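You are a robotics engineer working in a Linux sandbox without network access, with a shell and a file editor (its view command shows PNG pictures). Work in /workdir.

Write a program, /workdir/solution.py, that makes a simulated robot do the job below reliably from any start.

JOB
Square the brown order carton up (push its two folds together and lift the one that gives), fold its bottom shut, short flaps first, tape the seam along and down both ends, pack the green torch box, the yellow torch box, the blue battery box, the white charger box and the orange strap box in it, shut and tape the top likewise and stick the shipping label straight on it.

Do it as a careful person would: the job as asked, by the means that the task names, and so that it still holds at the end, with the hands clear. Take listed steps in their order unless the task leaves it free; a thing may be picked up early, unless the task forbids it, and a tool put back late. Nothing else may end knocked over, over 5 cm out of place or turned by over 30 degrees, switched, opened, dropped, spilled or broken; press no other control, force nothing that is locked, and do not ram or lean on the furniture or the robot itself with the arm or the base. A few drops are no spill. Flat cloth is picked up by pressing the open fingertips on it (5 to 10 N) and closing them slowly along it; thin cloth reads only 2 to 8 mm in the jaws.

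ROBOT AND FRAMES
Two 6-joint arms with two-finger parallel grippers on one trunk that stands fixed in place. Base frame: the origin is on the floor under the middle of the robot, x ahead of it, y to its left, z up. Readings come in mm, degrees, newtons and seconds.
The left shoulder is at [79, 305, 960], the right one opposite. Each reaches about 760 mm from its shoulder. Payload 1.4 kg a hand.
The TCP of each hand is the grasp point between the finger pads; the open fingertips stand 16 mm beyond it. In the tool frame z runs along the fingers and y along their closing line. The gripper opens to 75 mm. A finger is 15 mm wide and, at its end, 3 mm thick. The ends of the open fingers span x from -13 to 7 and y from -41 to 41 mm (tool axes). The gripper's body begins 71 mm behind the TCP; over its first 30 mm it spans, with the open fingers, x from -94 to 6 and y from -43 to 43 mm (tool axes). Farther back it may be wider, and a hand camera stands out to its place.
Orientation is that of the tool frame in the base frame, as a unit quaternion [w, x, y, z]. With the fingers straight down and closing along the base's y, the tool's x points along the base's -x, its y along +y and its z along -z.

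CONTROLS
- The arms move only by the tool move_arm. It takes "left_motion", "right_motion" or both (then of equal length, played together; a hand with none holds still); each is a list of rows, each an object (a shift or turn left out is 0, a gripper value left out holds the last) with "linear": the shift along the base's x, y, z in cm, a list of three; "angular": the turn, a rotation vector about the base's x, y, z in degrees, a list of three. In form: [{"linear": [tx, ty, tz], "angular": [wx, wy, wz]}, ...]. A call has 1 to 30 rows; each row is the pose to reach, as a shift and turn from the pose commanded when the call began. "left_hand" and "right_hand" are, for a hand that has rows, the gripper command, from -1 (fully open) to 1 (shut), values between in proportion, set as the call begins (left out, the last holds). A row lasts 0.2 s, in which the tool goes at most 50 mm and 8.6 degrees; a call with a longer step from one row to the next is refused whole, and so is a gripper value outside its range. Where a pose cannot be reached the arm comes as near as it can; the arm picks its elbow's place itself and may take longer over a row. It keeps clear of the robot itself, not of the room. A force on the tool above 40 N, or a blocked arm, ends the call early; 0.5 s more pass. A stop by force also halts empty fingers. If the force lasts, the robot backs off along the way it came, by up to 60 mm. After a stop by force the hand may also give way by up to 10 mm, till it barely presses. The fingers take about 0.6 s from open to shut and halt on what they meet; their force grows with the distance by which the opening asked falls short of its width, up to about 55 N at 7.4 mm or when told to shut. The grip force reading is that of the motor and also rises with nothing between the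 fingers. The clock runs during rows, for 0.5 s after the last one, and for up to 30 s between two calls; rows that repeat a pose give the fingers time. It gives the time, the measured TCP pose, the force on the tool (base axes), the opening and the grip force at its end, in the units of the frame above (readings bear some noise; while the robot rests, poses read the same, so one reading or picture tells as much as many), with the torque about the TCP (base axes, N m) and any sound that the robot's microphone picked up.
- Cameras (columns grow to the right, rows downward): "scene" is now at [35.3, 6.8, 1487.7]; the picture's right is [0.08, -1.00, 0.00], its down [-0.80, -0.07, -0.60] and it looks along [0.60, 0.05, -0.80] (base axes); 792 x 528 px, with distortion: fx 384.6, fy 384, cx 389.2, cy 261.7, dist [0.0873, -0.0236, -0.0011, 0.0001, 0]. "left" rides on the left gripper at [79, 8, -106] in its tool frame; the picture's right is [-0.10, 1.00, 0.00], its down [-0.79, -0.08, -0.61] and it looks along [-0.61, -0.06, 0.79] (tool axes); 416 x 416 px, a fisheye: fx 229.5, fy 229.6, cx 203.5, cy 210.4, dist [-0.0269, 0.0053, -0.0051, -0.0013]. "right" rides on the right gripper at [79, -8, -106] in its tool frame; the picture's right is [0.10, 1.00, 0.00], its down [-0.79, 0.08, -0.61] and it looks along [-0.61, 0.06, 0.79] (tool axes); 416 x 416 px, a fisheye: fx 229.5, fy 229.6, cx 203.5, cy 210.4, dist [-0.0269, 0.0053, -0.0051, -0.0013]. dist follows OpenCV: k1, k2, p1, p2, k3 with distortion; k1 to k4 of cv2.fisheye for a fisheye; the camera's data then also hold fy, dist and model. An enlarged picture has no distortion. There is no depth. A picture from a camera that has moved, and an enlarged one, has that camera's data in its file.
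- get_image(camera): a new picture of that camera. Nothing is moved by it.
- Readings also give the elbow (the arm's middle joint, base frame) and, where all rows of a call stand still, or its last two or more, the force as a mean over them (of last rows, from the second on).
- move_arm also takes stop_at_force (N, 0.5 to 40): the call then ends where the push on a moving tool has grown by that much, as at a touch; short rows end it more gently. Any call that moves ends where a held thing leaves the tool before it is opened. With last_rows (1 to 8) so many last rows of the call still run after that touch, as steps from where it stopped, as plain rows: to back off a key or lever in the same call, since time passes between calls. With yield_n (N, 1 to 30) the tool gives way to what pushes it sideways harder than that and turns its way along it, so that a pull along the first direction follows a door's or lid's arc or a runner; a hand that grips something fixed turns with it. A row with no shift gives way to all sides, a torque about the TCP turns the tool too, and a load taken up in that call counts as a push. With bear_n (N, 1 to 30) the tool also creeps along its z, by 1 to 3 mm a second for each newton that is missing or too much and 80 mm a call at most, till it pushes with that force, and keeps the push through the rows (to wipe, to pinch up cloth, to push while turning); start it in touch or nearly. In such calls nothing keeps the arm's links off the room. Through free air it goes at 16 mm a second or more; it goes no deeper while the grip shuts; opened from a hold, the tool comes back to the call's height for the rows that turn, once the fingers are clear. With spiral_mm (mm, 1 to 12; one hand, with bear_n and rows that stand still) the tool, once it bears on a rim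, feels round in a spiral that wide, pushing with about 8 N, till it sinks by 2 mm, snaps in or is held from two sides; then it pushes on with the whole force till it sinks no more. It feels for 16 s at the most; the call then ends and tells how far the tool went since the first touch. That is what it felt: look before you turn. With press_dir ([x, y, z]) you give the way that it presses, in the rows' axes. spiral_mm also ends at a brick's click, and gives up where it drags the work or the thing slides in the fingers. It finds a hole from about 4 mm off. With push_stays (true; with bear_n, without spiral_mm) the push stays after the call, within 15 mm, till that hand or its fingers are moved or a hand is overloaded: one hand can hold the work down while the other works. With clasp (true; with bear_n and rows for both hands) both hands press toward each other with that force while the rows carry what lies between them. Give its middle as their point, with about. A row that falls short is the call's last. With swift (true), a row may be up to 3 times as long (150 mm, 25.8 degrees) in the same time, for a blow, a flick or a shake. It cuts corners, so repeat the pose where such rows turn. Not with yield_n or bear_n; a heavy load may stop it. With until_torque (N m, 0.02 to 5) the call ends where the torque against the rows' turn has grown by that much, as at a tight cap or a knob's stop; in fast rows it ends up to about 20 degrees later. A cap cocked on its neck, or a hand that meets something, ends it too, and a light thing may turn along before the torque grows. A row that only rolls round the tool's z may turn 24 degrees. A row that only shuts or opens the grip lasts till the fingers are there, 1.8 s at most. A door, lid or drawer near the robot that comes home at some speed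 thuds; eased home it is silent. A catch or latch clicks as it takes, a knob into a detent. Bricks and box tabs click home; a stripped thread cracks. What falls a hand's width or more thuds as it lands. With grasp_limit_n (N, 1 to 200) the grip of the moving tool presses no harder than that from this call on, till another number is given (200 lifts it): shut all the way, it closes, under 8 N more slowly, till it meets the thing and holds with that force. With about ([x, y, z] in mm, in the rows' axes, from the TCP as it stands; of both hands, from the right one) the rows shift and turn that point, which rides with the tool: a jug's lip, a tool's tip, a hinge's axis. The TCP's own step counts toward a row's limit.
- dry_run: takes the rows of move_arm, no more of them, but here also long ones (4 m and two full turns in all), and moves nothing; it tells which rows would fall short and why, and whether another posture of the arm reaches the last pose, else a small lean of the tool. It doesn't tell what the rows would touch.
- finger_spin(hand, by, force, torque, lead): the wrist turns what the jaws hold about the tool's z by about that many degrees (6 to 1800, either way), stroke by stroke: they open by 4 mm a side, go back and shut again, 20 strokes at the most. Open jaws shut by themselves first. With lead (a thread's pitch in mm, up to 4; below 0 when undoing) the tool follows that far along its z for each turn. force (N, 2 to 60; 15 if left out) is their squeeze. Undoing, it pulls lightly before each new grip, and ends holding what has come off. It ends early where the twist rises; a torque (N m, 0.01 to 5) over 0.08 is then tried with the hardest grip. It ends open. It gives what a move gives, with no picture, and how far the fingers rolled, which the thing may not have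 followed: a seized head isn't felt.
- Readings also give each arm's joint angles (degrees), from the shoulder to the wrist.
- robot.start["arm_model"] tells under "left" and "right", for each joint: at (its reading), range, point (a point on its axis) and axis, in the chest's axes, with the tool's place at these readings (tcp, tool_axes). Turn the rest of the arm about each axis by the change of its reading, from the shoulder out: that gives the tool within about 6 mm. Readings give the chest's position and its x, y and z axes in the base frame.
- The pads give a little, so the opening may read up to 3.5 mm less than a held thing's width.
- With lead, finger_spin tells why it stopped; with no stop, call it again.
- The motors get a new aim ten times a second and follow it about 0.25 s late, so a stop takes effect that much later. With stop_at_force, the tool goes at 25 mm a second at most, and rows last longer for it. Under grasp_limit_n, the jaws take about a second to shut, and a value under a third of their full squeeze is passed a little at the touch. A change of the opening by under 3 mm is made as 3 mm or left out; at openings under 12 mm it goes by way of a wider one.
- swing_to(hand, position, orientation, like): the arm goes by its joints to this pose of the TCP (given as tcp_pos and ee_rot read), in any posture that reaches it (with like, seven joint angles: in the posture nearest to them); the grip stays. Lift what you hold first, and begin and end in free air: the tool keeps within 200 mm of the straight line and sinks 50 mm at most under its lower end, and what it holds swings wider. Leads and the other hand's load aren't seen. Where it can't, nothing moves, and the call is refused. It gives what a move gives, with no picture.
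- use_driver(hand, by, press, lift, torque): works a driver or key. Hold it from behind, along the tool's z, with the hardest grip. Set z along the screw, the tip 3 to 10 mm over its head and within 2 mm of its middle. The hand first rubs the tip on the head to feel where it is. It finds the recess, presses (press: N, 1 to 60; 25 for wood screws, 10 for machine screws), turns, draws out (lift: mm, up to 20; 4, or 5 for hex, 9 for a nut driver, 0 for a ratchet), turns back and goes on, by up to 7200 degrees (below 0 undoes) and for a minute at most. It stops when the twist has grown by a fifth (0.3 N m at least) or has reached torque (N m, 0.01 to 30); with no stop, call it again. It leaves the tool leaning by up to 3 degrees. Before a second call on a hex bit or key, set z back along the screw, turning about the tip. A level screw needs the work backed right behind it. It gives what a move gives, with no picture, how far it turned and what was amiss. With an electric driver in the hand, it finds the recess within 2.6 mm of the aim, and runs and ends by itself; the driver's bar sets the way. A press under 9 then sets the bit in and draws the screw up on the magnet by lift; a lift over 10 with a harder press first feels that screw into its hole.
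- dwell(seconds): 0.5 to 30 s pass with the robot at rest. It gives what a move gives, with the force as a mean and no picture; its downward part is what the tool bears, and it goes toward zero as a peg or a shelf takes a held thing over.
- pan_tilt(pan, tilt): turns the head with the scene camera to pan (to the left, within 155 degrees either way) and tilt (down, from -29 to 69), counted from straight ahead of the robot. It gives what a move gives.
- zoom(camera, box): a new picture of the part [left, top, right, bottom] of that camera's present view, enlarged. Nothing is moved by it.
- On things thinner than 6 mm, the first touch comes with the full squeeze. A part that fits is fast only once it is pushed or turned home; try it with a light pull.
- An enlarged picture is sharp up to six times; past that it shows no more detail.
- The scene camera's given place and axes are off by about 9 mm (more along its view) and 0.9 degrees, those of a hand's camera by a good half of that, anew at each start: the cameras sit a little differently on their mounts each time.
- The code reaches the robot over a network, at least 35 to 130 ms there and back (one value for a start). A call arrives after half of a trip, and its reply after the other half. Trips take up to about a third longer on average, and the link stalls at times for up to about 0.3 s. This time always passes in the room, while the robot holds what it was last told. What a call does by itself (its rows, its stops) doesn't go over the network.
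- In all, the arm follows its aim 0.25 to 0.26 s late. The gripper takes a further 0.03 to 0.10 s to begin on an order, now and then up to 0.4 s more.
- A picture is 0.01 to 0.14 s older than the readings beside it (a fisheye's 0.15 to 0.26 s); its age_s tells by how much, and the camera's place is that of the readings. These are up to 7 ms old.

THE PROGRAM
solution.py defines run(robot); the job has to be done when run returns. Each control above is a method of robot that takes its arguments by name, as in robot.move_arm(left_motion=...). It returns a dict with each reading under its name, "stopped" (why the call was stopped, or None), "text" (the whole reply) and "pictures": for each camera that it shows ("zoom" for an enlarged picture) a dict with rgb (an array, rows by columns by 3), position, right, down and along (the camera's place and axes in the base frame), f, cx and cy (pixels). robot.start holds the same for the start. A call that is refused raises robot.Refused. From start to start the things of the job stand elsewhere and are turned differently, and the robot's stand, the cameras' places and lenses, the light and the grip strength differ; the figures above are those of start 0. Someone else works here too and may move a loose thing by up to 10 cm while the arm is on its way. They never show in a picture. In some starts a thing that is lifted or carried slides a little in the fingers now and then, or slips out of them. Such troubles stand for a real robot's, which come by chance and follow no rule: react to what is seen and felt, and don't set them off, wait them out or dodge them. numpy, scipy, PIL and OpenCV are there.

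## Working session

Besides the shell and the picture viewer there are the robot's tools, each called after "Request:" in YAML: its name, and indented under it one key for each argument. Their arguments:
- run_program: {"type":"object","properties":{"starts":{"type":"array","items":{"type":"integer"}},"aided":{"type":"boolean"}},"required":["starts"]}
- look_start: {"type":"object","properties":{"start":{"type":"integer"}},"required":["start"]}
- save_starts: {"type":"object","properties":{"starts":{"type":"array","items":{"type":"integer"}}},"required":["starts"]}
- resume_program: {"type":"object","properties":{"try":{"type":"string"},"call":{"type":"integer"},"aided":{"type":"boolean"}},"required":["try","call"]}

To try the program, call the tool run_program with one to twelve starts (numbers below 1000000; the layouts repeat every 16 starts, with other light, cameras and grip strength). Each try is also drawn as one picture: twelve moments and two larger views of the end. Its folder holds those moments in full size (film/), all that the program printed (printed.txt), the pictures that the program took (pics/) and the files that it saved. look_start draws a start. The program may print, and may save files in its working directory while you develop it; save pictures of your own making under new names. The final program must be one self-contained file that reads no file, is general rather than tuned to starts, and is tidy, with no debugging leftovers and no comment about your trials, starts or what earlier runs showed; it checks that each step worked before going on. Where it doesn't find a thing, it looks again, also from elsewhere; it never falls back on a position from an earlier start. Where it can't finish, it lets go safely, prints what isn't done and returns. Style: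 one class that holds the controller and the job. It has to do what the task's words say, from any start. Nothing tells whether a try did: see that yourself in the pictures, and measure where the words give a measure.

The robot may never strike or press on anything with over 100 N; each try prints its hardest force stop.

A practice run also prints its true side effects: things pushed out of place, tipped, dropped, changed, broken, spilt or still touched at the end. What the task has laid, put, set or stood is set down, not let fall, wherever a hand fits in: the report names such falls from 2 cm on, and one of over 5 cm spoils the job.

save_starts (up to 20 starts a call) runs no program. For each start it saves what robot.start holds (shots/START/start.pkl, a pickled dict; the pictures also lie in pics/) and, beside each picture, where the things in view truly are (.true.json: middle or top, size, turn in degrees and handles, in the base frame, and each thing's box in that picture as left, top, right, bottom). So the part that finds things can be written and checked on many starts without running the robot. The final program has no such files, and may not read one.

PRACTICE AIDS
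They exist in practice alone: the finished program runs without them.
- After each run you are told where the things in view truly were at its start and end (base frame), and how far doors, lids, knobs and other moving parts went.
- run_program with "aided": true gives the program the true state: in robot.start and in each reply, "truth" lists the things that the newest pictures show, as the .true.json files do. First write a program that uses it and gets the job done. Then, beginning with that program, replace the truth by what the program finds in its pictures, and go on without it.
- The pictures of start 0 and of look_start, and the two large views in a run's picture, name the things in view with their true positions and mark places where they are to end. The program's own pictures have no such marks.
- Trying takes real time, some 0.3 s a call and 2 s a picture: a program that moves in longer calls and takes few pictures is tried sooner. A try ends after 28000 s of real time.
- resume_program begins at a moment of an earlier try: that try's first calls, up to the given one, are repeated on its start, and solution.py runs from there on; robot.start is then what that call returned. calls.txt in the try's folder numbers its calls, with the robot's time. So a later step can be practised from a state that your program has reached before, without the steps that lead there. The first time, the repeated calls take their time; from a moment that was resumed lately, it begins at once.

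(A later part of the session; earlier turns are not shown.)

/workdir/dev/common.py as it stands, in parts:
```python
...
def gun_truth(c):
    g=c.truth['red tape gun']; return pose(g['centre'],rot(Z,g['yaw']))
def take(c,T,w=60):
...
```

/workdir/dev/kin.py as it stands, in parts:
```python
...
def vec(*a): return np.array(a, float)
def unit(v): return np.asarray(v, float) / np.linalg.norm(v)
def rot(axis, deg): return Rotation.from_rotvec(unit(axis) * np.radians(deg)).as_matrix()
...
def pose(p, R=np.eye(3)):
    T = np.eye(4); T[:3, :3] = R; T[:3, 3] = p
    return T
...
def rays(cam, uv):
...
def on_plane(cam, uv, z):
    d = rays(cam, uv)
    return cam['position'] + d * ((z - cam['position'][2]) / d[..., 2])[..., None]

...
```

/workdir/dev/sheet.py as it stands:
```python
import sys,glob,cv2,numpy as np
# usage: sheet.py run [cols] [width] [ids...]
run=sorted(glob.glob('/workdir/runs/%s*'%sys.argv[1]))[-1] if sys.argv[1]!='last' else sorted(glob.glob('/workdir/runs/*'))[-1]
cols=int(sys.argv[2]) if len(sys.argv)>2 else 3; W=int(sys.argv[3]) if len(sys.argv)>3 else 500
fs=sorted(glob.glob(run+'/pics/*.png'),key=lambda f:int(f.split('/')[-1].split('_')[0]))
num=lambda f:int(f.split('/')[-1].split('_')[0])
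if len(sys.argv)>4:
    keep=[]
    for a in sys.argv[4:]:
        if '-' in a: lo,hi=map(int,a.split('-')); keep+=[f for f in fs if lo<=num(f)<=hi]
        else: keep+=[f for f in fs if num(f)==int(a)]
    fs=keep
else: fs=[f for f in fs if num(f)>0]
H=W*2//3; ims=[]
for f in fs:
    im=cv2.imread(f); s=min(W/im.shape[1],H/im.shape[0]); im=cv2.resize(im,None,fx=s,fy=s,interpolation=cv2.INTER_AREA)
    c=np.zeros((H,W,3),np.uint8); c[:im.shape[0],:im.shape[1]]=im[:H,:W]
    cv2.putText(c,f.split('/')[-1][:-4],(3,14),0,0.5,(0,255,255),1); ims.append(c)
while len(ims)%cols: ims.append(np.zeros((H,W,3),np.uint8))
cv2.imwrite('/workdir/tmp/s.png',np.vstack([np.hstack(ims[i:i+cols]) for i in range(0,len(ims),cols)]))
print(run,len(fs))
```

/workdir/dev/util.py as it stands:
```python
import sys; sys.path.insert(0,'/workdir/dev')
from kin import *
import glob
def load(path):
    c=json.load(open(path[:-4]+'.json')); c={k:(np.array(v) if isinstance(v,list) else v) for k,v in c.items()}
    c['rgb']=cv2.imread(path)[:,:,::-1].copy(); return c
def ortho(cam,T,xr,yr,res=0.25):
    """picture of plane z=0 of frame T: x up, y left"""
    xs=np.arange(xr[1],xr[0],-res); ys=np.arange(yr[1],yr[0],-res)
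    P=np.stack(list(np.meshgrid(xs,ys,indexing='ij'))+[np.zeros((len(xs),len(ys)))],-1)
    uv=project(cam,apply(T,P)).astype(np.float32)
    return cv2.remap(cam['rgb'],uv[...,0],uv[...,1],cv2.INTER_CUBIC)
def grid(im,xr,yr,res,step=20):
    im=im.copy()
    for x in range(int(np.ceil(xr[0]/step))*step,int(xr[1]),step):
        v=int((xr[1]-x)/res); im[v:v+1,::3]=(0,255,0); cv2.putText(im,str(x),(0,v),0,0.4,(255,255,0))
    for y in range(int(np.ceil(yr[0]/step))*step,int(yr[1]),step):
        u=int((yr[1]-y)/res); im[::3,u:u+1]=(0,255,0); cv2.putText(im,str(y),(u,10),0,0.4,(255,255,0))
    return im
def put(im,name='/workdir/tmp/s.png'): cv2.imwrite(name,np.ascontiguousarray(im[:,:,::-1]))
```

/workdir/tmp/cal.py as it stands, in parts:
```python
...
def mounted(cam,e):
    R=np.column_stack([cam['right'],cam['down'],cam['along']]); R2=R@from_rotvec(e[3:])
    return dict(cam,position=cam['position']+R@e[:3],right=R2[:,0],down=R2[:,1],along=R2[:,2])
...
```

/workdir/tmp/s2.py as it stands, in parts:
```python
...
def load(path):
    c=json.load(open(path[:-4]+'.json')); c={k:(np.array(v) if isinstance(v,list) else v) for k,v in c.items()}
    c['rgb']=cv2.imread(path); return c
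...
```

```bash
cd /workdir; cat tmp/opt3.py; cat tmp/ov.py; ls runs | tail -5; ls shots; ls shots/0 shots/0/pics
```

```text
exec(open('/workdir/tmp/m1.py').read().split('for m in (1,-1):')[0])
import sys
from scipy.optimize import differential_evolution
def arm(C,H,y,z,d,F,yo,ti):
    G=C@pose([0,y,z],rot(Z,yo)@rot(Y,ti))@gunpose(vec(0,0,0),Y,d)
    return G,loaded('right',G@H,(Z*4.5,apply(G,[12,0,0])),(C[:3,:3]@vec(*F),apply(G,ROLLER)))
def reach(h,T):
    q,m=ik(h,T); return m if m<0.5 else m
def one(v,z,yc,show):
    xc,yaw,g,d0,dE,yo,ti,px,py,tilt,az,roll=v
    C=pose([xc,yc,z+2],rot(Z,yaw)); H=reverse(g); caps=[]; ms=[]
    for y,zz,d,F in ((-175,-50,d0,(0,0,0)),(-140,-50,d0,(0,6,0))): ms.append(reach('right',arm(C,H,y,zz,d,F,0,0)[1]))
    for y,zz,d,F in ((130,12,dE,(0,0,-4)),(153,-10,dE,(0,0,0)),(142,-20,dE,(0,-5,0)),(142,-58,dE,(0,-5,0))):
        G,T=arm(C,H,y,zz,d,F,yo,ti); ms.append(min(reach('right',T),reach('right',G@H))); caps+=capsules('right',T,24)
    R=frame(rot(Z,az)@rot(Y,-tilt)@-Z,rot(Z,az)@rot(Y,-tilt)@rot(Z,roll)@-X); T=tip_pose(apply(C,[px,py,0]),R); A=loaded('left',T,(-Z*8,T[:3,3]))
    ms.append(min(ik('left',A)[1],ik('left',T)[1]))
    u,w=on_flap(-20,72,8); ms.append(ik('right',ep('right',C,vec(90-u,-75,w),25,6,0,0,1))[1])
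    u,w=on_flap(-20,47); ms.append(ik('left',ep('left',C,vec(-62,125-u,w),15,6,0,26,1))[1])
    cl=apart(beads(capsules('left',A)),beads(caps))
    B=beads([c for c in capsules('left',T) if c[0] in ('rail','cam','motor','cube')]); own=(box_dist(B[0],C@pose([0,0,-95]),vec(93,128,95))-B[1]).min()
    gun=apart(beads(capsules('left',T)),beads(gun_caps(arm(C,H,130,12,dE,(0,0,0),yo,ti)[0])))[0]
    if show: print(z,yc,v,cl,np.round(ms),round(own),gun,ik('left',T)[0])
    return -min(cl[0],70)+8*sum(max(0,6-m) for m in ms)+3*max(0,10-own)+2*max(0,25-gun)+0.3*abs(yo)+0.2*dE+0.5*abs(ti)
yc=float(sys.argv[1]); z=float(sys.argv[2])
r=differential_evolution(lambda v:one(v,z,yc,False),[(420,465),(0,12),(0,25),(-15,0),(56,72),(-3,14),(-5,5),(-60,20),(-60,50),(10,45),(-70,30),(-110,110)],popsize=6,maxiter=70,seed=1,polish=False)
one(r.x,z,yc,True)
exec(open('tmp/cal.py').read().split("if __name__")[0])
import itertools
def cuboid(T,size): return apply(T,np.array(list(itertools.product((-.5,.5),repeat=3)))*size)
def draw(im,cam,P,col,s=1):
    uv=project(cam,P)
    for i in range(8):
        for b in (1,2,4):
            if i&b==0: cv2.line(im,tuple(np.round((uv[i]*s+(s-1)/2)*16).astype(int)),tuple(np.round((uv[i|b]*s+(s-1)/2)*16).astype(int)),col,1,cv2.LINE_AA,4)
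rows=[]
for run in ('072_start4','072_start7'):
    e=np.load('tmp/e_%s.npy'%run); T=json.load(open('runs/%s/truth.json'%run)); ims=[]
    for n in (17,18,19):
        cam=load('runs/%s/pics/%03d_zoom.png'%(run,n)); im=cam['rgb'].copy()
        for c,col in ((cam,(255,0,0)),(mounted(cam,e),(0,255,0))):
            for k,t in T.items():
                if 'box' in k or k=='shipping label': draw(im,c,cuboid(pose(t['centre'],rot(Z,t['yaw'])),t['size']),col)
            t=T['carton']; C=pose(t['centre'],rot(Z,t['yaw']+90))
            draw(im,c,cuboid(C@pose([0,-180,9.8]),[277,250,3.5]),col)
        ims.append(im[:,100:700])
    rows.append(np.hstack(ims))
put(np.vstack(rows))
069_start9
070_start9
071_start9
072_start4
072_start7
0
1
10
11
12
13
14
15
2
3
4
5
6
7
8
9
shots/0:
pics
start.pkl

shots/0/pics:
000_left.json
000_left.png
000_left.true.json
000_right.json
000_right.png
000_right.true.json
000_scene.json
000_scene.png
000_scene.true.json
```

View /workdir/start0/pics/000_scene.png

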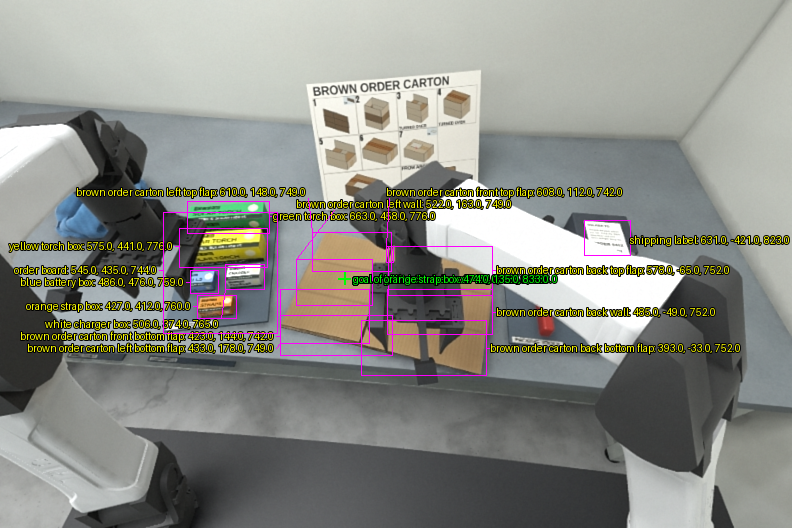

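```bash
cd /workdir; python3 -c "
import json
for t in json.load(open('shots/0/pics/000_scene.true.json')) if isinstance(json.load(open('shots/0/pics/000_scene.true.json')),list) else json.load(open('shots/0/pics/000_scene.true.json'))['things']: print(t)
" | cut -c1-260; ls runs/072_start4 runs/072_start4/pics; cat runs/072_start4/pics/017_zoom.json; cat dev/e36.py
```

```text
{'name': 'green torch box', 'centre': [663.0, 458.0, 776.0], 'size': [172.0, 56.0, 56.0], 'yaw': -79.0, 'tilt': 0, 'foot_top_z': [748.0, 804.0], 'box': [187, 201, 269, 233]}
{'name': 'brown order carton inside', 'top': [474.0, 135.0, 833.0], 'size': [238.0, 168.0], 'yaw': -100.0}
{'name': 'yellow torch box', 'centre': [575.0, 441.0, 776.0], 'size': [172.0, 56.0, 56.0], 'yaw': -79.0, 'tilt': 0, 'foot_top_z': [748.0, 804.0], 'box': [179, 228, 267, 267]}
{'name': 'blue battery box', 'centre': [486.0, 476.0, 759.0], 'size': [72.0, 40.0, 22.0], 'yaw': -79.0, 'tilt': 0, 'foot_top_z': [748.0, 770.0], 'box': [190, 270, 218, 293]}
{'name': 'white charger box', 'centre': [506.0, 374.0, 765.0], 'size': [70.0, 40.0, 34.0], 'yaw': -79.0, 'tilt': 0, 'foot_top_z': [748.0, 782.0], 'box': [225, 264, 264, 289]}
{'name': 'orange strap box', 'centre': [427.0, 412.0, 760.0], 'size': [66.0, 36.0, 24.0], 'yaw': -79.0, 'tilt': 0, 'foot_top_z': [748.0, 772.0], 'box': [197, 295, 236, 318]}
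{'name': 'shipping label', 'centre': [631.0, -421.0, 823.0], 'size': [76.0, 114.0, 0.0], 'yaw': -92.0, 'tilt': 0, 'foot_top_z': [822.0, 824.0], 'box': [584, 220, 630, 255]}
{'name': 'brown order carton back bottom flap', 'centre': [393.0, -33.0, 752.0], 'handles': [[349.0, -67.0, 752.0]], 'moves': 'turns', 'axis': [-0.17, -0.99, 0.0], 'pivot': [438.0, -41.0, 752.0], 'now': 0.0, 'shut_open': [90.0, 0.0], 'box': [361, 320, 486, 375
{'name': 'brown order carton back wall', 'centre': [485.0, -49.0, 752.0], 'moves': 'turns', 'axis': [-0.99, 0.17, 0.0], 'pivot': [464.0, -172.0, 750.0], 'now': 178.0, 'shut_open': [90.0, 0.0], 'box': [387, 289, 492, 334]}
{'name': 'brown order carton front bottom flap', 'centre': [423.0, 144.0, 742.0], 'handles': [[393.0, 191.0, 742.0]], 'moves': 'turns', 'axis': [0.17, 0.99, 0.0], 'pivot': [468.0, 136.0, 742.0], 'now': 0.0, 'shut_open': [90.0, 0.0], 'box': [280, 315, 392, 355]
{'name': 'order board', 'centre': [545.0, 435.0, 744.0], 'size': [210.0, 320.0, 8.0], 'yaw': -79.0, 'tilt': 0, 'foot_top_z': [740.0, 748.0], 'box': [163, 212, 277, 333]}
{'name': 'brown order carton left bottom flap', 'centre': [433.0, 178.0, 749.0], 'handles': [[391.0, 156.0, 750.0]], 'moves': 'turns', 'axis': [-0.17, -0.98, 0.03], 'pivot': [478.0, 170.0, 749.0], 'now': 0.0, 'shut_open': [90.0, 0.0], 'box': [280, 289, 369, 34
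{'name': 'brown order carton left wall', 'centre': [522.0, 163.0, 749.0], 'moves': 'turns', 'axis': [-0.99, 0.17, 0.0], 'pivot': [506.0, 74.0, 750.0], 'now': 2.0, 'shut_open': [90.0, 0.0], 'box': [296, 259, 372, 305]}
{'name': 'brown order carton back top flap', 'centre': [578.0, -65.0, 752.0], 'handles': [[614.0, -71.0, 752.0]], 'moves': 'turns', 'axis': [0.17, 0.99, 0.0], 'pivot': [533.0, -57.0, 752.0], 'now': 0.0, 'shut_open': [90.0, 0.0], 'box': [388, 246, 492, 295]}
{'name': 'brown order carton front top flap', 'centre': [608.0, 112.0, 742.0], 'handles': [[645.0, 106.0, 742.0]], 'moves': 'turns', 'axis': [-0.17, -0.99, 0.0], 'pivot': [563.0, 120.0, 742.0], 'now': 0.0, 'shut_open': [90.0, 0.0], 'box': [386, 246, 393, 262]}
{'name': 'brown order carton left top flap', 'centre': [610.0, 148.0, 749.0], 'handles': [[647.0, 141.0, 749.0]], 'moves': 'turns', 'axis': [0.17, 0.98, -0.03], 'pivot': [565.0, 155.0, 749.0], 'now': 0.0, 'shut_open': [90.0, 0.0], 'box': [312, 232, 391, 271]}
runs/072_start4:
calls.txt
film
film.png
pics
printed.txt
solution.py
state_0.pkl
state_1.pkl
state_10.pkl
state_11.pkl
state_12.pkl
state_13.pkl
state_14.pkl
state_15.pkl
state_16.pkl
state_17.pkl
state_2.pkl
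state_3.pkl
state_4.pkl
state_5.pkl
state_6.pkl
state_7.pkl
state_8.pkl
state_9.pkl
truth.json

runs/072_start4/pics:
000_left.json
000_left.png
000_right.json
000_right.png
000_scene.json
000_scene.png
004_scene.json
004_scene.png
006_scene.json
006_scene.png
008_scene.json
008_scene.png
010_scene.json
010_scene.png
012_scene.json
012_scene.png
014_scene.json
014_scene.png
016_scene.json
016_scene.png
017_zoom.json
017_zoom.png
018_zoom.json
018_zoom.png
019_zoom.json
019_zoom.png
{"position": [35.8, -0.1, 1488.0], "right": [-0.001, -1.0, 0.0], "down": [-0.7982, 0.0008, -0.6024], "along": [0.6024, -0.0006, -0.7982], "f": 1133.4, "cx": 1000.6, "cy": 115.0, "age_s": 0.13}def run(robot):
    c=Ctl(robot,STATE); c.verbose=False
    P={h:fk(h,[-75,0,88,80,90,-20]) for h in HANDS}
    c.go(left=c.arc('left',P['left']),right=c.arc('right',P['right']),grip={'left':0,'right':0})
    for pan,tilt in ((-45,66),(-30,35),(30,35),(45,66),(0,68),(0,30),(0,53)):
        c.call('pan_tilt',pan=pan,tilt=tilt); p=c.call('get_image',camera='scene')['pictures']['scene']; c.head={k:v for k,v in p.items() if k!='rgb'}
    for P in (vec(450,450,760),vec(450,50,745),vec(450,-330,770)): c.close_up(P,290)
    print(c.now['head pan, tilt'])
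    json.dump(c.truth,open('truth.json','w'))
```

```bash
cd /workdir; cat > tmp/col.py <<'E'
import sys; sys.path.insert(0,'dev')
from util import *
np.set_printoptions(precision=2)
def lc(p):
    p=np.log(p.astype(float)+4); return np.stack([p[...,0]-p[...,2],p[...,1]-(p[...,0]+p[...,2])/2,p.mean(-1)],-1)
import os
for s in sorted(map(int,os.listdir('shots'))):
    cam=load('shots/%d/pics/000_scene.png'%s); tr=json.load(open('shots/%d/pics/000_scene.true.json'%s)); tr=tr if isinstance(tr,list) else tr['things']; T={t['name']:t for t in tr}
    o=lc(ortho(cam,pose([0,0,740]),(330,800),(-700,700),4)).reshape(-1,3)
    H,e0,e1=np.histogram2d(o[:,0],o[:,1],bins=[np.arange(-.6,.6,.02),np.arange(-.3,.3,.02)],weights=(o[:,2]>4.4)*1.0); i,j=np.unravel_index(cv2.GaussianBlur(H,(0,0),1).argmax(),H.shape)
    m=(abs(o[:,0]-e0[i]-.01)<.04)&(abs(o[:,1]-e1[j]-.01)<.04)&(o[:,2]>4.4); tab=np.median(o[m],0)
    out='%2d tab %s'%(s,tab)
    for n in ('brown order carton left bottom flap','green torch box','yellow torch box','blue battery box','white charger box','orange strap box','shipping label'):
        if n not in T: out+=' -'; continue
        t=T[n]; sz=np.array(t.get('size',[50,50,0]))
        im=ortho(cam,pose(vec(*t['centre'])+Z*sz[2]/2,rot(Z,t.get('yaw',0))),(-sz[0]*.4,sz[0]*.4),(-sz[1]*.4,sz[1]*.4),2)
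        out+=' %s%s'%(n[:2],np.median(lc(im).reshape(-1,3),0)-tab)
    print(out)
E
python3 tmp/col.py; python3 dev/sheet.py 072_start7 2 790 16 17 18 19
```

```text
 0 tab [0.   0.   5.49] br[ 0.5   0.08 -0.51] gr[-0.31  0.6  -0.56] ye[ 0.77  0.38 -0.41] bl[-0.3   0.01 -0.54] wh[ 0.    0.02 -0.08] or[ 0.91  0.14 -0.61] sh[0.   0.   0.06]
 1 tab [-0.1   0.02  4.93] br[ 0.57  0.05 -0.03] gr[-0.16  0.47 -0.39] ye[ 0.1   0.03 -0.67] bl[-0.22  0.01  0.14] wh[ 0.08  0.01 -0.13] or[ 0.58  0.07 -0.  ] sh[ 0.09 -0.01  0.46]
 2 tab [-0.05  0.01  4.93] br[0.57 0.05 0.07] gr[-0.29  0.65 -0.11] ye[0.91 0.4  0.17] bl[-0.35 -0.01  0.02] wh[ 0.07  0.   -0.02] or[ 0.98  0.12 -0.32] sh[ 0.05 -0.01  0.63]
 3 tab [-0.03  0.01  4.96] br[ 0.58  0.06 -0.04] gr[-0.22  0.57 -0.18] ye[1.09 0.47 0.08] bl[-0.34 -0.01  0.17] wh[0.08 0.01 0.45] or[ 0.99  0.13 -0.05] sh[ 0.09 -0.    0.38]
 4 tab [-0.09  0.01  5.06] br[ 0.57  0.05 -0.05] gr[-0.15  0.42 -0.08] ye[ 0.96  0.49 -0.22] bl[-0.27 -0.   -0.34] wh[ 0.09  0.02 -0.35] or[ 0.46  0.03 -0.39] sh[ 0.09 -0.01  0.49]
 5 tab [-0.04  0.01  5.03] br[ 0.58  0.06 -0.1 ] gr[-0.22  0.57 -0.23] ye[ 1.06  0.47 -0.02] bl[-0.28 -0.    0.02] wh[ 0.05  0.01 -0.1 ] or[ 0.81  0.09 -0.27] sh[ 0.06 -0.01  0.51]
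 6 tab [0.   0.   5.08] br[ 0.56  0.06 -0.05] gr[-0.27  0.58 -0.12] ye[ 0.23  0.04 -0.59] bl[-0.21  0.01  0.02] wh[ 0.09 -0.01 -1.03] or[ 0.5   0.08 -0.23] sh[ 0.07 -0.01 -0.71]
 7 tab [-0.13  0.03  5.04] br[ 0.57  0.06 -0.15] gr[ 0.04  0.33 -0.69] ye[ 0.1   0.05 -0.34] bl[-0.12  0.01 -0.42] wh[-0.02  0.01 -0.26] or[0.02 0.   0.01] sh[ 0.04 -0.01  0.48]
 8 tab [-0.17  0.01  4.84] br[0.58 0.05 0.05] gr[-0.24  0.59 -0.02] ye[1.12 0.47 0.28] bl[-0.3  -0.01  0.39] wh[0.12 0.01 0.66] or[1.   0.12 0.12] sh[0.14 0.   0.7 ]
 9 tab [-0.04  0.01  5.17] br[ 0.57  0.06 -0.25] gr[-0.23  0.58 -0.28] ye[ 0.37  0.13 -0.71] bl[-0.29  0.02 -0.02] wh[0.04 0.01 0.15] or[ 0.95  0.15 -0.3 ] sh[ 0.04 -0.01  0.38]
10 tab [-0.13  0.02  5.15] br[ 0.57  0.06 -0.05] gr[-0.3   0.65 -0.2 ] ye[0.99 0.41 0.09] bl[-0.32  0.01  0.07] wh[ 0.11 -0.    0.27] or[ 1.04  0.13 -0.21] sh[ 0.13 -0.02  0.4 ]
11 tab [-0.03  0.02  4.99] br[ 0.57  0.07 -0.11] gr[-0.19  0.55 -0.35] ye[ 0.86  0.38 -0.12] bl[-0.26  0.   -0.28] wh[0.06 0.02 0.1 ] or[ 0.66  0.07 -0.41] sh[ 0.03 -0.01  0.48]
12 tab [-0.03  0.01  5.  ] br[ 0.58  0.06 -0.14] gr[-0.19  0.55 -0.36] ye[ 0.88  0.38 -0.18] bl[-0.35 -0.01 -0.39] wh[ 0.07  0.02 -0.1 ] or[ 0.85  0.06 -0.56] sh[ 0.05 -0.02  0.51]
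13 tab [-0.01  0.02  5.14] br[ 0.56  0.06 -0.11] gr[-0.19  0.51 -0.29] ye[ 0.76  0.35 -0.01] bl[-0.3  -0.   -0.16] wh[0.04 0.01 0.18] or[ 0.79  0.12 -0.33] sh[ 0.06 -0.    0.37]
14 tab [-0.13  0.03  5.09] br[ 0.57  0.05 -0.13] gr[-0.24  0.58 -0.17] ye[0.95 0.43 0.09] bl[-0.28 -0.    0.11] wh[0.08 0.   0.18] or[ 0.82  0.09 -0.2 ] sh[ 0.07 -0.02  0.41]
15 tab [-0.04  0.01  5.15] br[ 0.58  0.06 -0.28] gr[-0.23  0.57 -0.26] ye[ 0.99  0.45 -0.01] bl[-0.31 -0.    0.12] wh[0.08 0.01 0.3 ] or[ 0.9   0.12 -0.12] sh[ 0.04 -0.01  0.4 ]
/workdir/runs/072_start7 4
```

View /workdir/tmp/s.png

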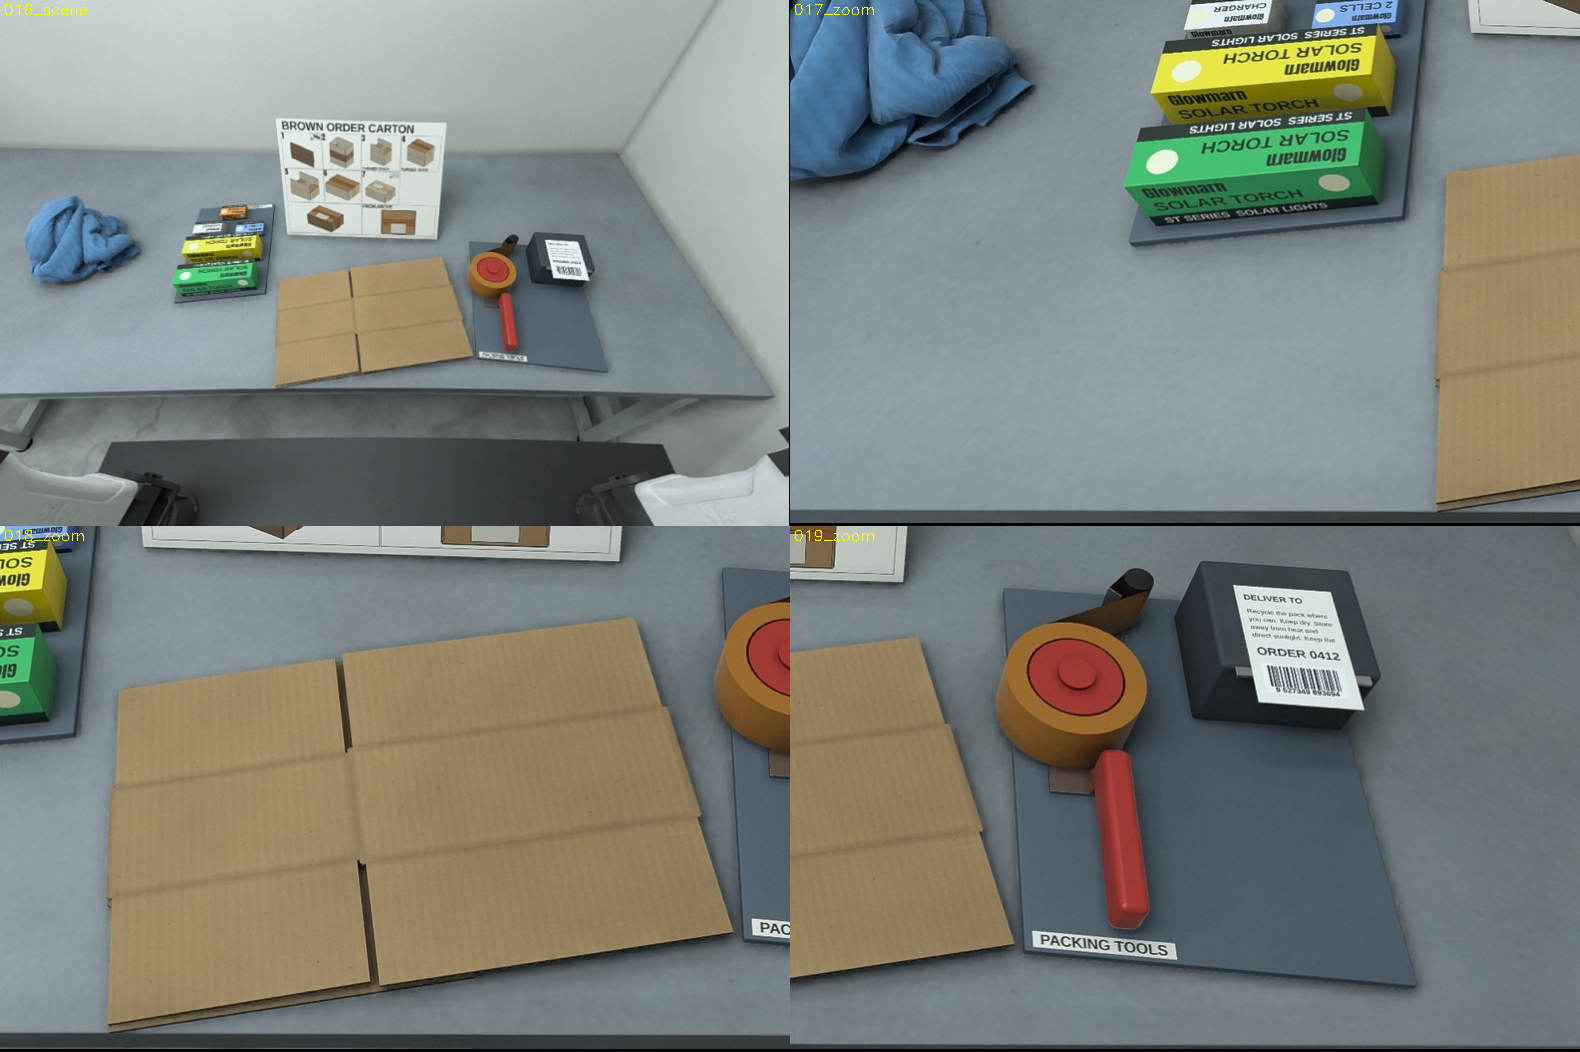

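```bash
cd /workdir; cat > tmp/col2.py <<'E'
exec(open('tmp/cal.py').read().split("if __name__")[0])
np.set_printoptions(precision=2)
def lc(p):
    p=np.log(p.astype(float)+4); return np.stack([p[...,0]-p[...,2],p[...,1]-(p[...,0]+p[...,2])/2,p.mean(-1)],-1)
e=np.load('tmp/e_072_start7.npy'); L=lambda n:mounted(load('runs/072_start7/pics/%s.png'%n),e)
pts={'016_scene':dict(table=(150,350),table2=(650,300),tablefar=(200,180),wall=(400,60),card=(410,185),board=(570,340),cloth=(80,230),floor=(300,420),brown=(400,310),arm=(60,495)),
'017_zoom':dict(table=(300,400),gtop=(440,170),gside=(500,180),gend=(590,170),band=(480,128),ytop=(450,90),yside=(500,95),yend=(600,70),btop=(560,22),wtop=(445,18),wside=(470,32),board=(400,235),shadow=(605,150),dot=(372,161)),
'019_zoom':dict(table=(680,350),board=(450,330),boardshadow=(480,225),hub=(260,140),handle=(330,300),rolltop=(235,160),rollside=(240,215),tape=(310,85),feedtop=(430,70),feedfront=(440,175),label=(520,85),brown=(100,300))}
for n,d in pts.items():
    c=L(n); f=cv2.blur(lc(c['rgb']),(3,3)); t=f[d['table'][1],d['table'][0]]
    print(n,t,'; '.join('%s %s'%(k,f[v,u]-t) for k,(u,v) in d.items()))
T=json.load(open('runs/072_start7/truth.json'))
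for k in T:
    if 'carton' not in k: print(k,{a:b for a,b in T[k].items() if a in('centre','size','yaw')})
c=L('016_scene'); foot=on_plane(c,[[287,234],[438,240]],740); print(foot,np.linalg.norm(foot[0]-foot[1]))
d=unit(foot[0]-foot[1]); r=rays(c,[[277,119],[446,124]])
for i in (0,1):
    P=c['position']+r[i]*((foot[i]-c['position'])@d)/(r[i]@d); print(P-foot[i],np.linalg.norm(P-foot[i]))
c=L('019_zoom'); g=T['red tape gun']; G=pose(g['centre'],rot(Z,g['yaw'])); l=T['shipping label']; Lb=pose(l['centre'],rot(Z,l['yaw']+90))
put(np.hstack([grid(ortho(c,G@pose([0,0,29]),(-170,170),(-80,80),.5),(-170,170),(-80,80),.5),grid(ortho(c,G@pose([0,0,12]),(-170,170),(-80,80),.5),(-170,170),(-80,80),.5),grid(ortho(c,Lb,(-170,170),(-100,100),.5),(-170,170),(-100,100),.5)]))
E
python3 tmp/col2.py
```

```text
016_scene [-0.13  0.03  5.16] table [0. 0. 0.]; table2 [ 0.01  0.   -0.3 ]; tablefar [ 0.    0.01 -0.11]; wall [0.11 0.01 0.09]; card [0.12 0.   0.24]; board [-0.13  0.01 -0.51]; cloth [-0.61  0.04 -0.67]; floor [ 0.08  0.   -0.45]; brown [ 0.59  0.06 -0.23]; arm [ 0.11  0.   -0.36]
017_zoom [-0.14  0.02  5.09] table [0. 0. 0.]; gtop [-0.33  0.72 -0.3 ]; gside [-0.33  0.7  -0.76]; gend [-0.16  0.54 -1.06]; band [-0.05  0.26 -1.01]; ytop [ 2.22  0.98 -1.21]; yside [ 2.25  0.99 -1.08]; yend [ 1.21  0.44 -0.64]; btop [-0.44 -0.04  0.08]; wtop [ 0.08  0.05 -0.37]; wside [ 0.26  0.09 -0.69]; board [-0.12  0.01 -0.38]; shadow [-0.1   0.03 -0.75]; dot [0.18 0.05 0.38]
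019_zoom [-0.13  0.04  4.8 ] table [0. 0. 0.]; board [-0.12 -0.01 -0.25]; boardshadow [-0.16 -0.   -0.43]; hub [ 1.23 -0.47 -0.42]; handle [ 1.18 -0.47 -0.38]; rolltop [ 1.25  0.17 -0.24]; rollside [ 1.18  0.12 -0.55]; tape [ 0.89  0.03 -0.99]; feedtop [-0.05 -0.02 -0.55]; feedfront [-0.15 -0.03 -1.2 ]; label [ 0.08 -0.02  0.62]; brown [ 0.6   0.05 -0.  ]
green torch box {'centre': [536.0, 411.0, 776.0], 'size': [172.0, 56.0, 56.0], 'yaw': 97.0}
yellow torch box {'centre': [626.0, 422.0, 776.0], 'size': [172.0, 56.0, 56.0], 'yaw': 97.0}
blue battery box {'centre': [711.0, 380.0, 759.0], 'size': [72.0, 40.0, 22.0], 'yaw': 97.0}
white charger box {'centre': [699.0, 483.0, 765.0], 'size': [70.0, 40.0, 34.0], 'yaw': 97.0}
orange strap box {'centre': [775.0, 440.0, 760.0], 'size': [66.0, 36.0, 24.0], 'yaw': 97.0}
shipping label {'centre': [559.0, -421.0, 823.0], 'size': [76.0, 114.0, 0.0], 'yaw': -95.0}
red tape gun {'centre': [507.0, -260.0, 777.0], 'size': [307.0, 125.0, 58.0], 'yaw': -5.0}
[[ 715.14  285.66  740.  ]
 [ 694.91 -137.98  740.  ]] 424.11638604934024
[155.97  -7.45 252.47] 296.85787322372676
[191.94  -9.16 232.38] 301.5377545073051
```

View /workdir/tmp/s.png

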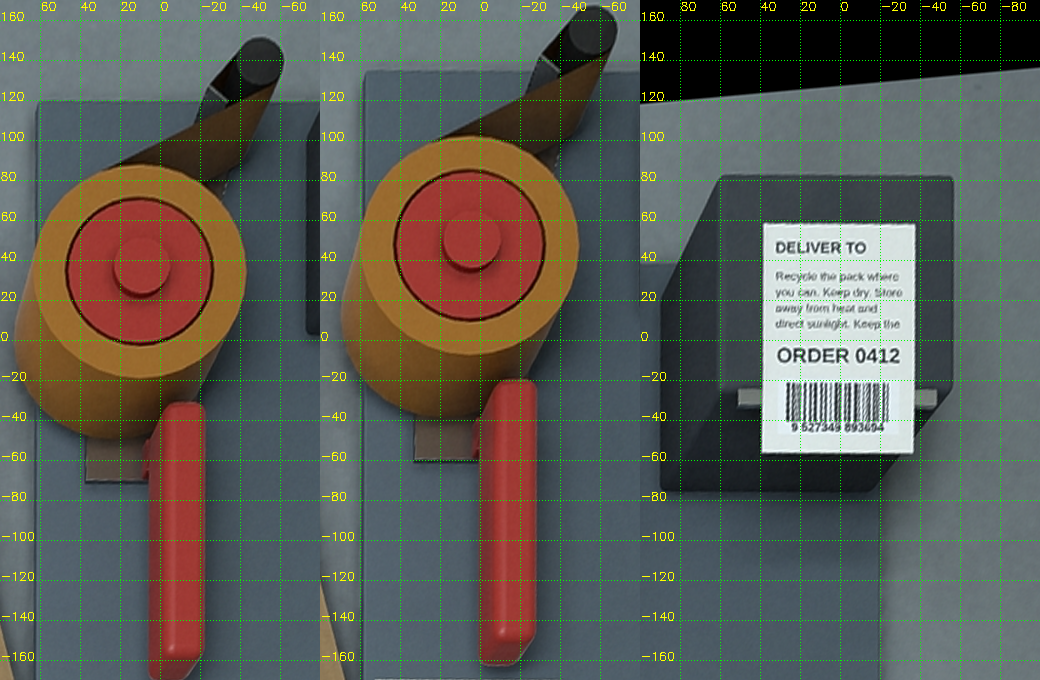

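```bash
cd /workdir; cat runs/*/printed.txt | grep -h '   !' | sed 's/[0-9.-]\+/N/g' | cut -c1-260 | sort | uniq -c | sort -rn | head -24; python3 -c "
import pickle; s=pickle.load(open('shots/0/start.pkl','rb')); print([k for k in s]); print({k:(type(v)) for k,v in s['pictures']['left'].items()})"; python3 -c "import scipy,numpy,cv2,sys; print(scipy.__version__,numpy.__version__,cv2.__version__,sys.version)"
```

```text
     22    ! ['stops so far: N, the hardest at N N']
     10    ! ['heard: rip']
      4    ! ['stops so far: N, the hardest at N N', 'stopped in row N (right hand): the force on the tool passed its limit at N N (the readings are from after the stop); the commanded pose is now the measured one']
      4    ! ['right hand out of reach, approached as far as the arm can: row N (row N: joint N at its end (N is at the shoulder); short by N mm and N degrees)']
      4    ! ['right hand out of reach, approached as far as the arm can: row N (row N: joint N at its end (N is at the shoulder); short by N mm and N degrees)', 'stops so far: N, the hardest at N N']
      4    ! ['left hand out of reach, approached as far as the arm can: row N (row N: joint N at its end (N is at the shoulder); short by N mm and N degrees)']
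      4    ! ['heard: snap']
      3    ! ['stopped in row N (left hand): the held thing left the tool; the commanded pose is now the measured one']
      3    ! ['right hand out of reach, approached as far as the arm can: row N (row N: the arm would meet the other arm; short by N mm and N degrees)']
      3    ! ['heard: rip, rip']
      2 >> back N N;    ! ['stops so far: N, the hardest at N N']
      1 >> over N N;    ! ['stops so far: N, the hardest at N N']
      1 >> over N N;    ! ['stops so far: N, the hardest at N N', 'stopped in row N (left hand): the force on the tool passed its limit at N N (the readings are from after the stop); the commanded pose is now the measured one']
      1 >> N N N; >> N N N; >> N N N; >> N N N;    ! ['stops so far: N, the hardest at N N', 'stopped in row N (left hand): the force on the tool passed its limit at N N (the readings are from after the stop); the commanded pose is now the measured one']
      1 >> N N N; >> N N N;    ! ['stops so far: N, the hardest at N N', 'stopped in row N (left hand): the force on the tool passed its limit at N N (the readings are from after the stop); the commanded pose is now the measured one']
      1    ! ['the right forearm leant on something, up to N N']
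      1    ! ['stops so far: N, the hardest at N N', 'stopped in row N (left hand): the force on the tool passed its limit at N N (the readings are from after the stop); the commanded pose is now the measured one']
      1    ! ['stopped in row N (right hand): the force on the tool passed its limit at N N (the readings are from after the stop); the commanded pose is now the measured one']
      1    ! ['right hand out of reach, approached as far as the arm can: row N (row N: the arm would meet the other arm; short by N mm and N degrees)', 'the right forearm leant on something, up to N N']
      1    ! ['left hand out of reach, approached as far as the arm can: row N (row N: joint N at its end (N is at the shoulder); short by N mm and N degrees)', 'right hand out of reach, approached as far as the arm can: row N (row N: joint N at its end (N is at the s
['stopped', 'text', 'clock', 'left_tcp_pos', 'left_ee_rot', 'left_ft_force', 'left_moment', 'left_grip_width', 'left_gripper_force', 'left_joint angles', 'left_elbow', 'right_tcp_pos', 'right_ee_rot', 'right_ft_force', 'right_moment', 'right_grip_width', 'right_gripper_force', 'right_joint angles', 'right_elbow', 'chest position', 'chest axes', 'head pan, tilt', 'pictures', 'arm_model']
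{'position': <class 'numpy.ndarray'>, 'right': <class 'numpy.ndarray'>, 'down': <class 'numpy.ndarray'>, 'along': <class 'numpy.ndarray'>, 'f': <class 'float'>, 'cx': <class 'float'>, 'cy': <class 'float'>, 'fy': <class 'float'>, 'dist': <class 'numpy.ndarray'>, 'model': <class 'str'>, 'age_s': <class 'float'>, 'rgb': <class 'numpy.ndarray'>}
1.16.1 2.3.5 4.12.0 3.13.15 (main, Aug  5 2026, 12:25:43) [GCC 15.3.0]
```

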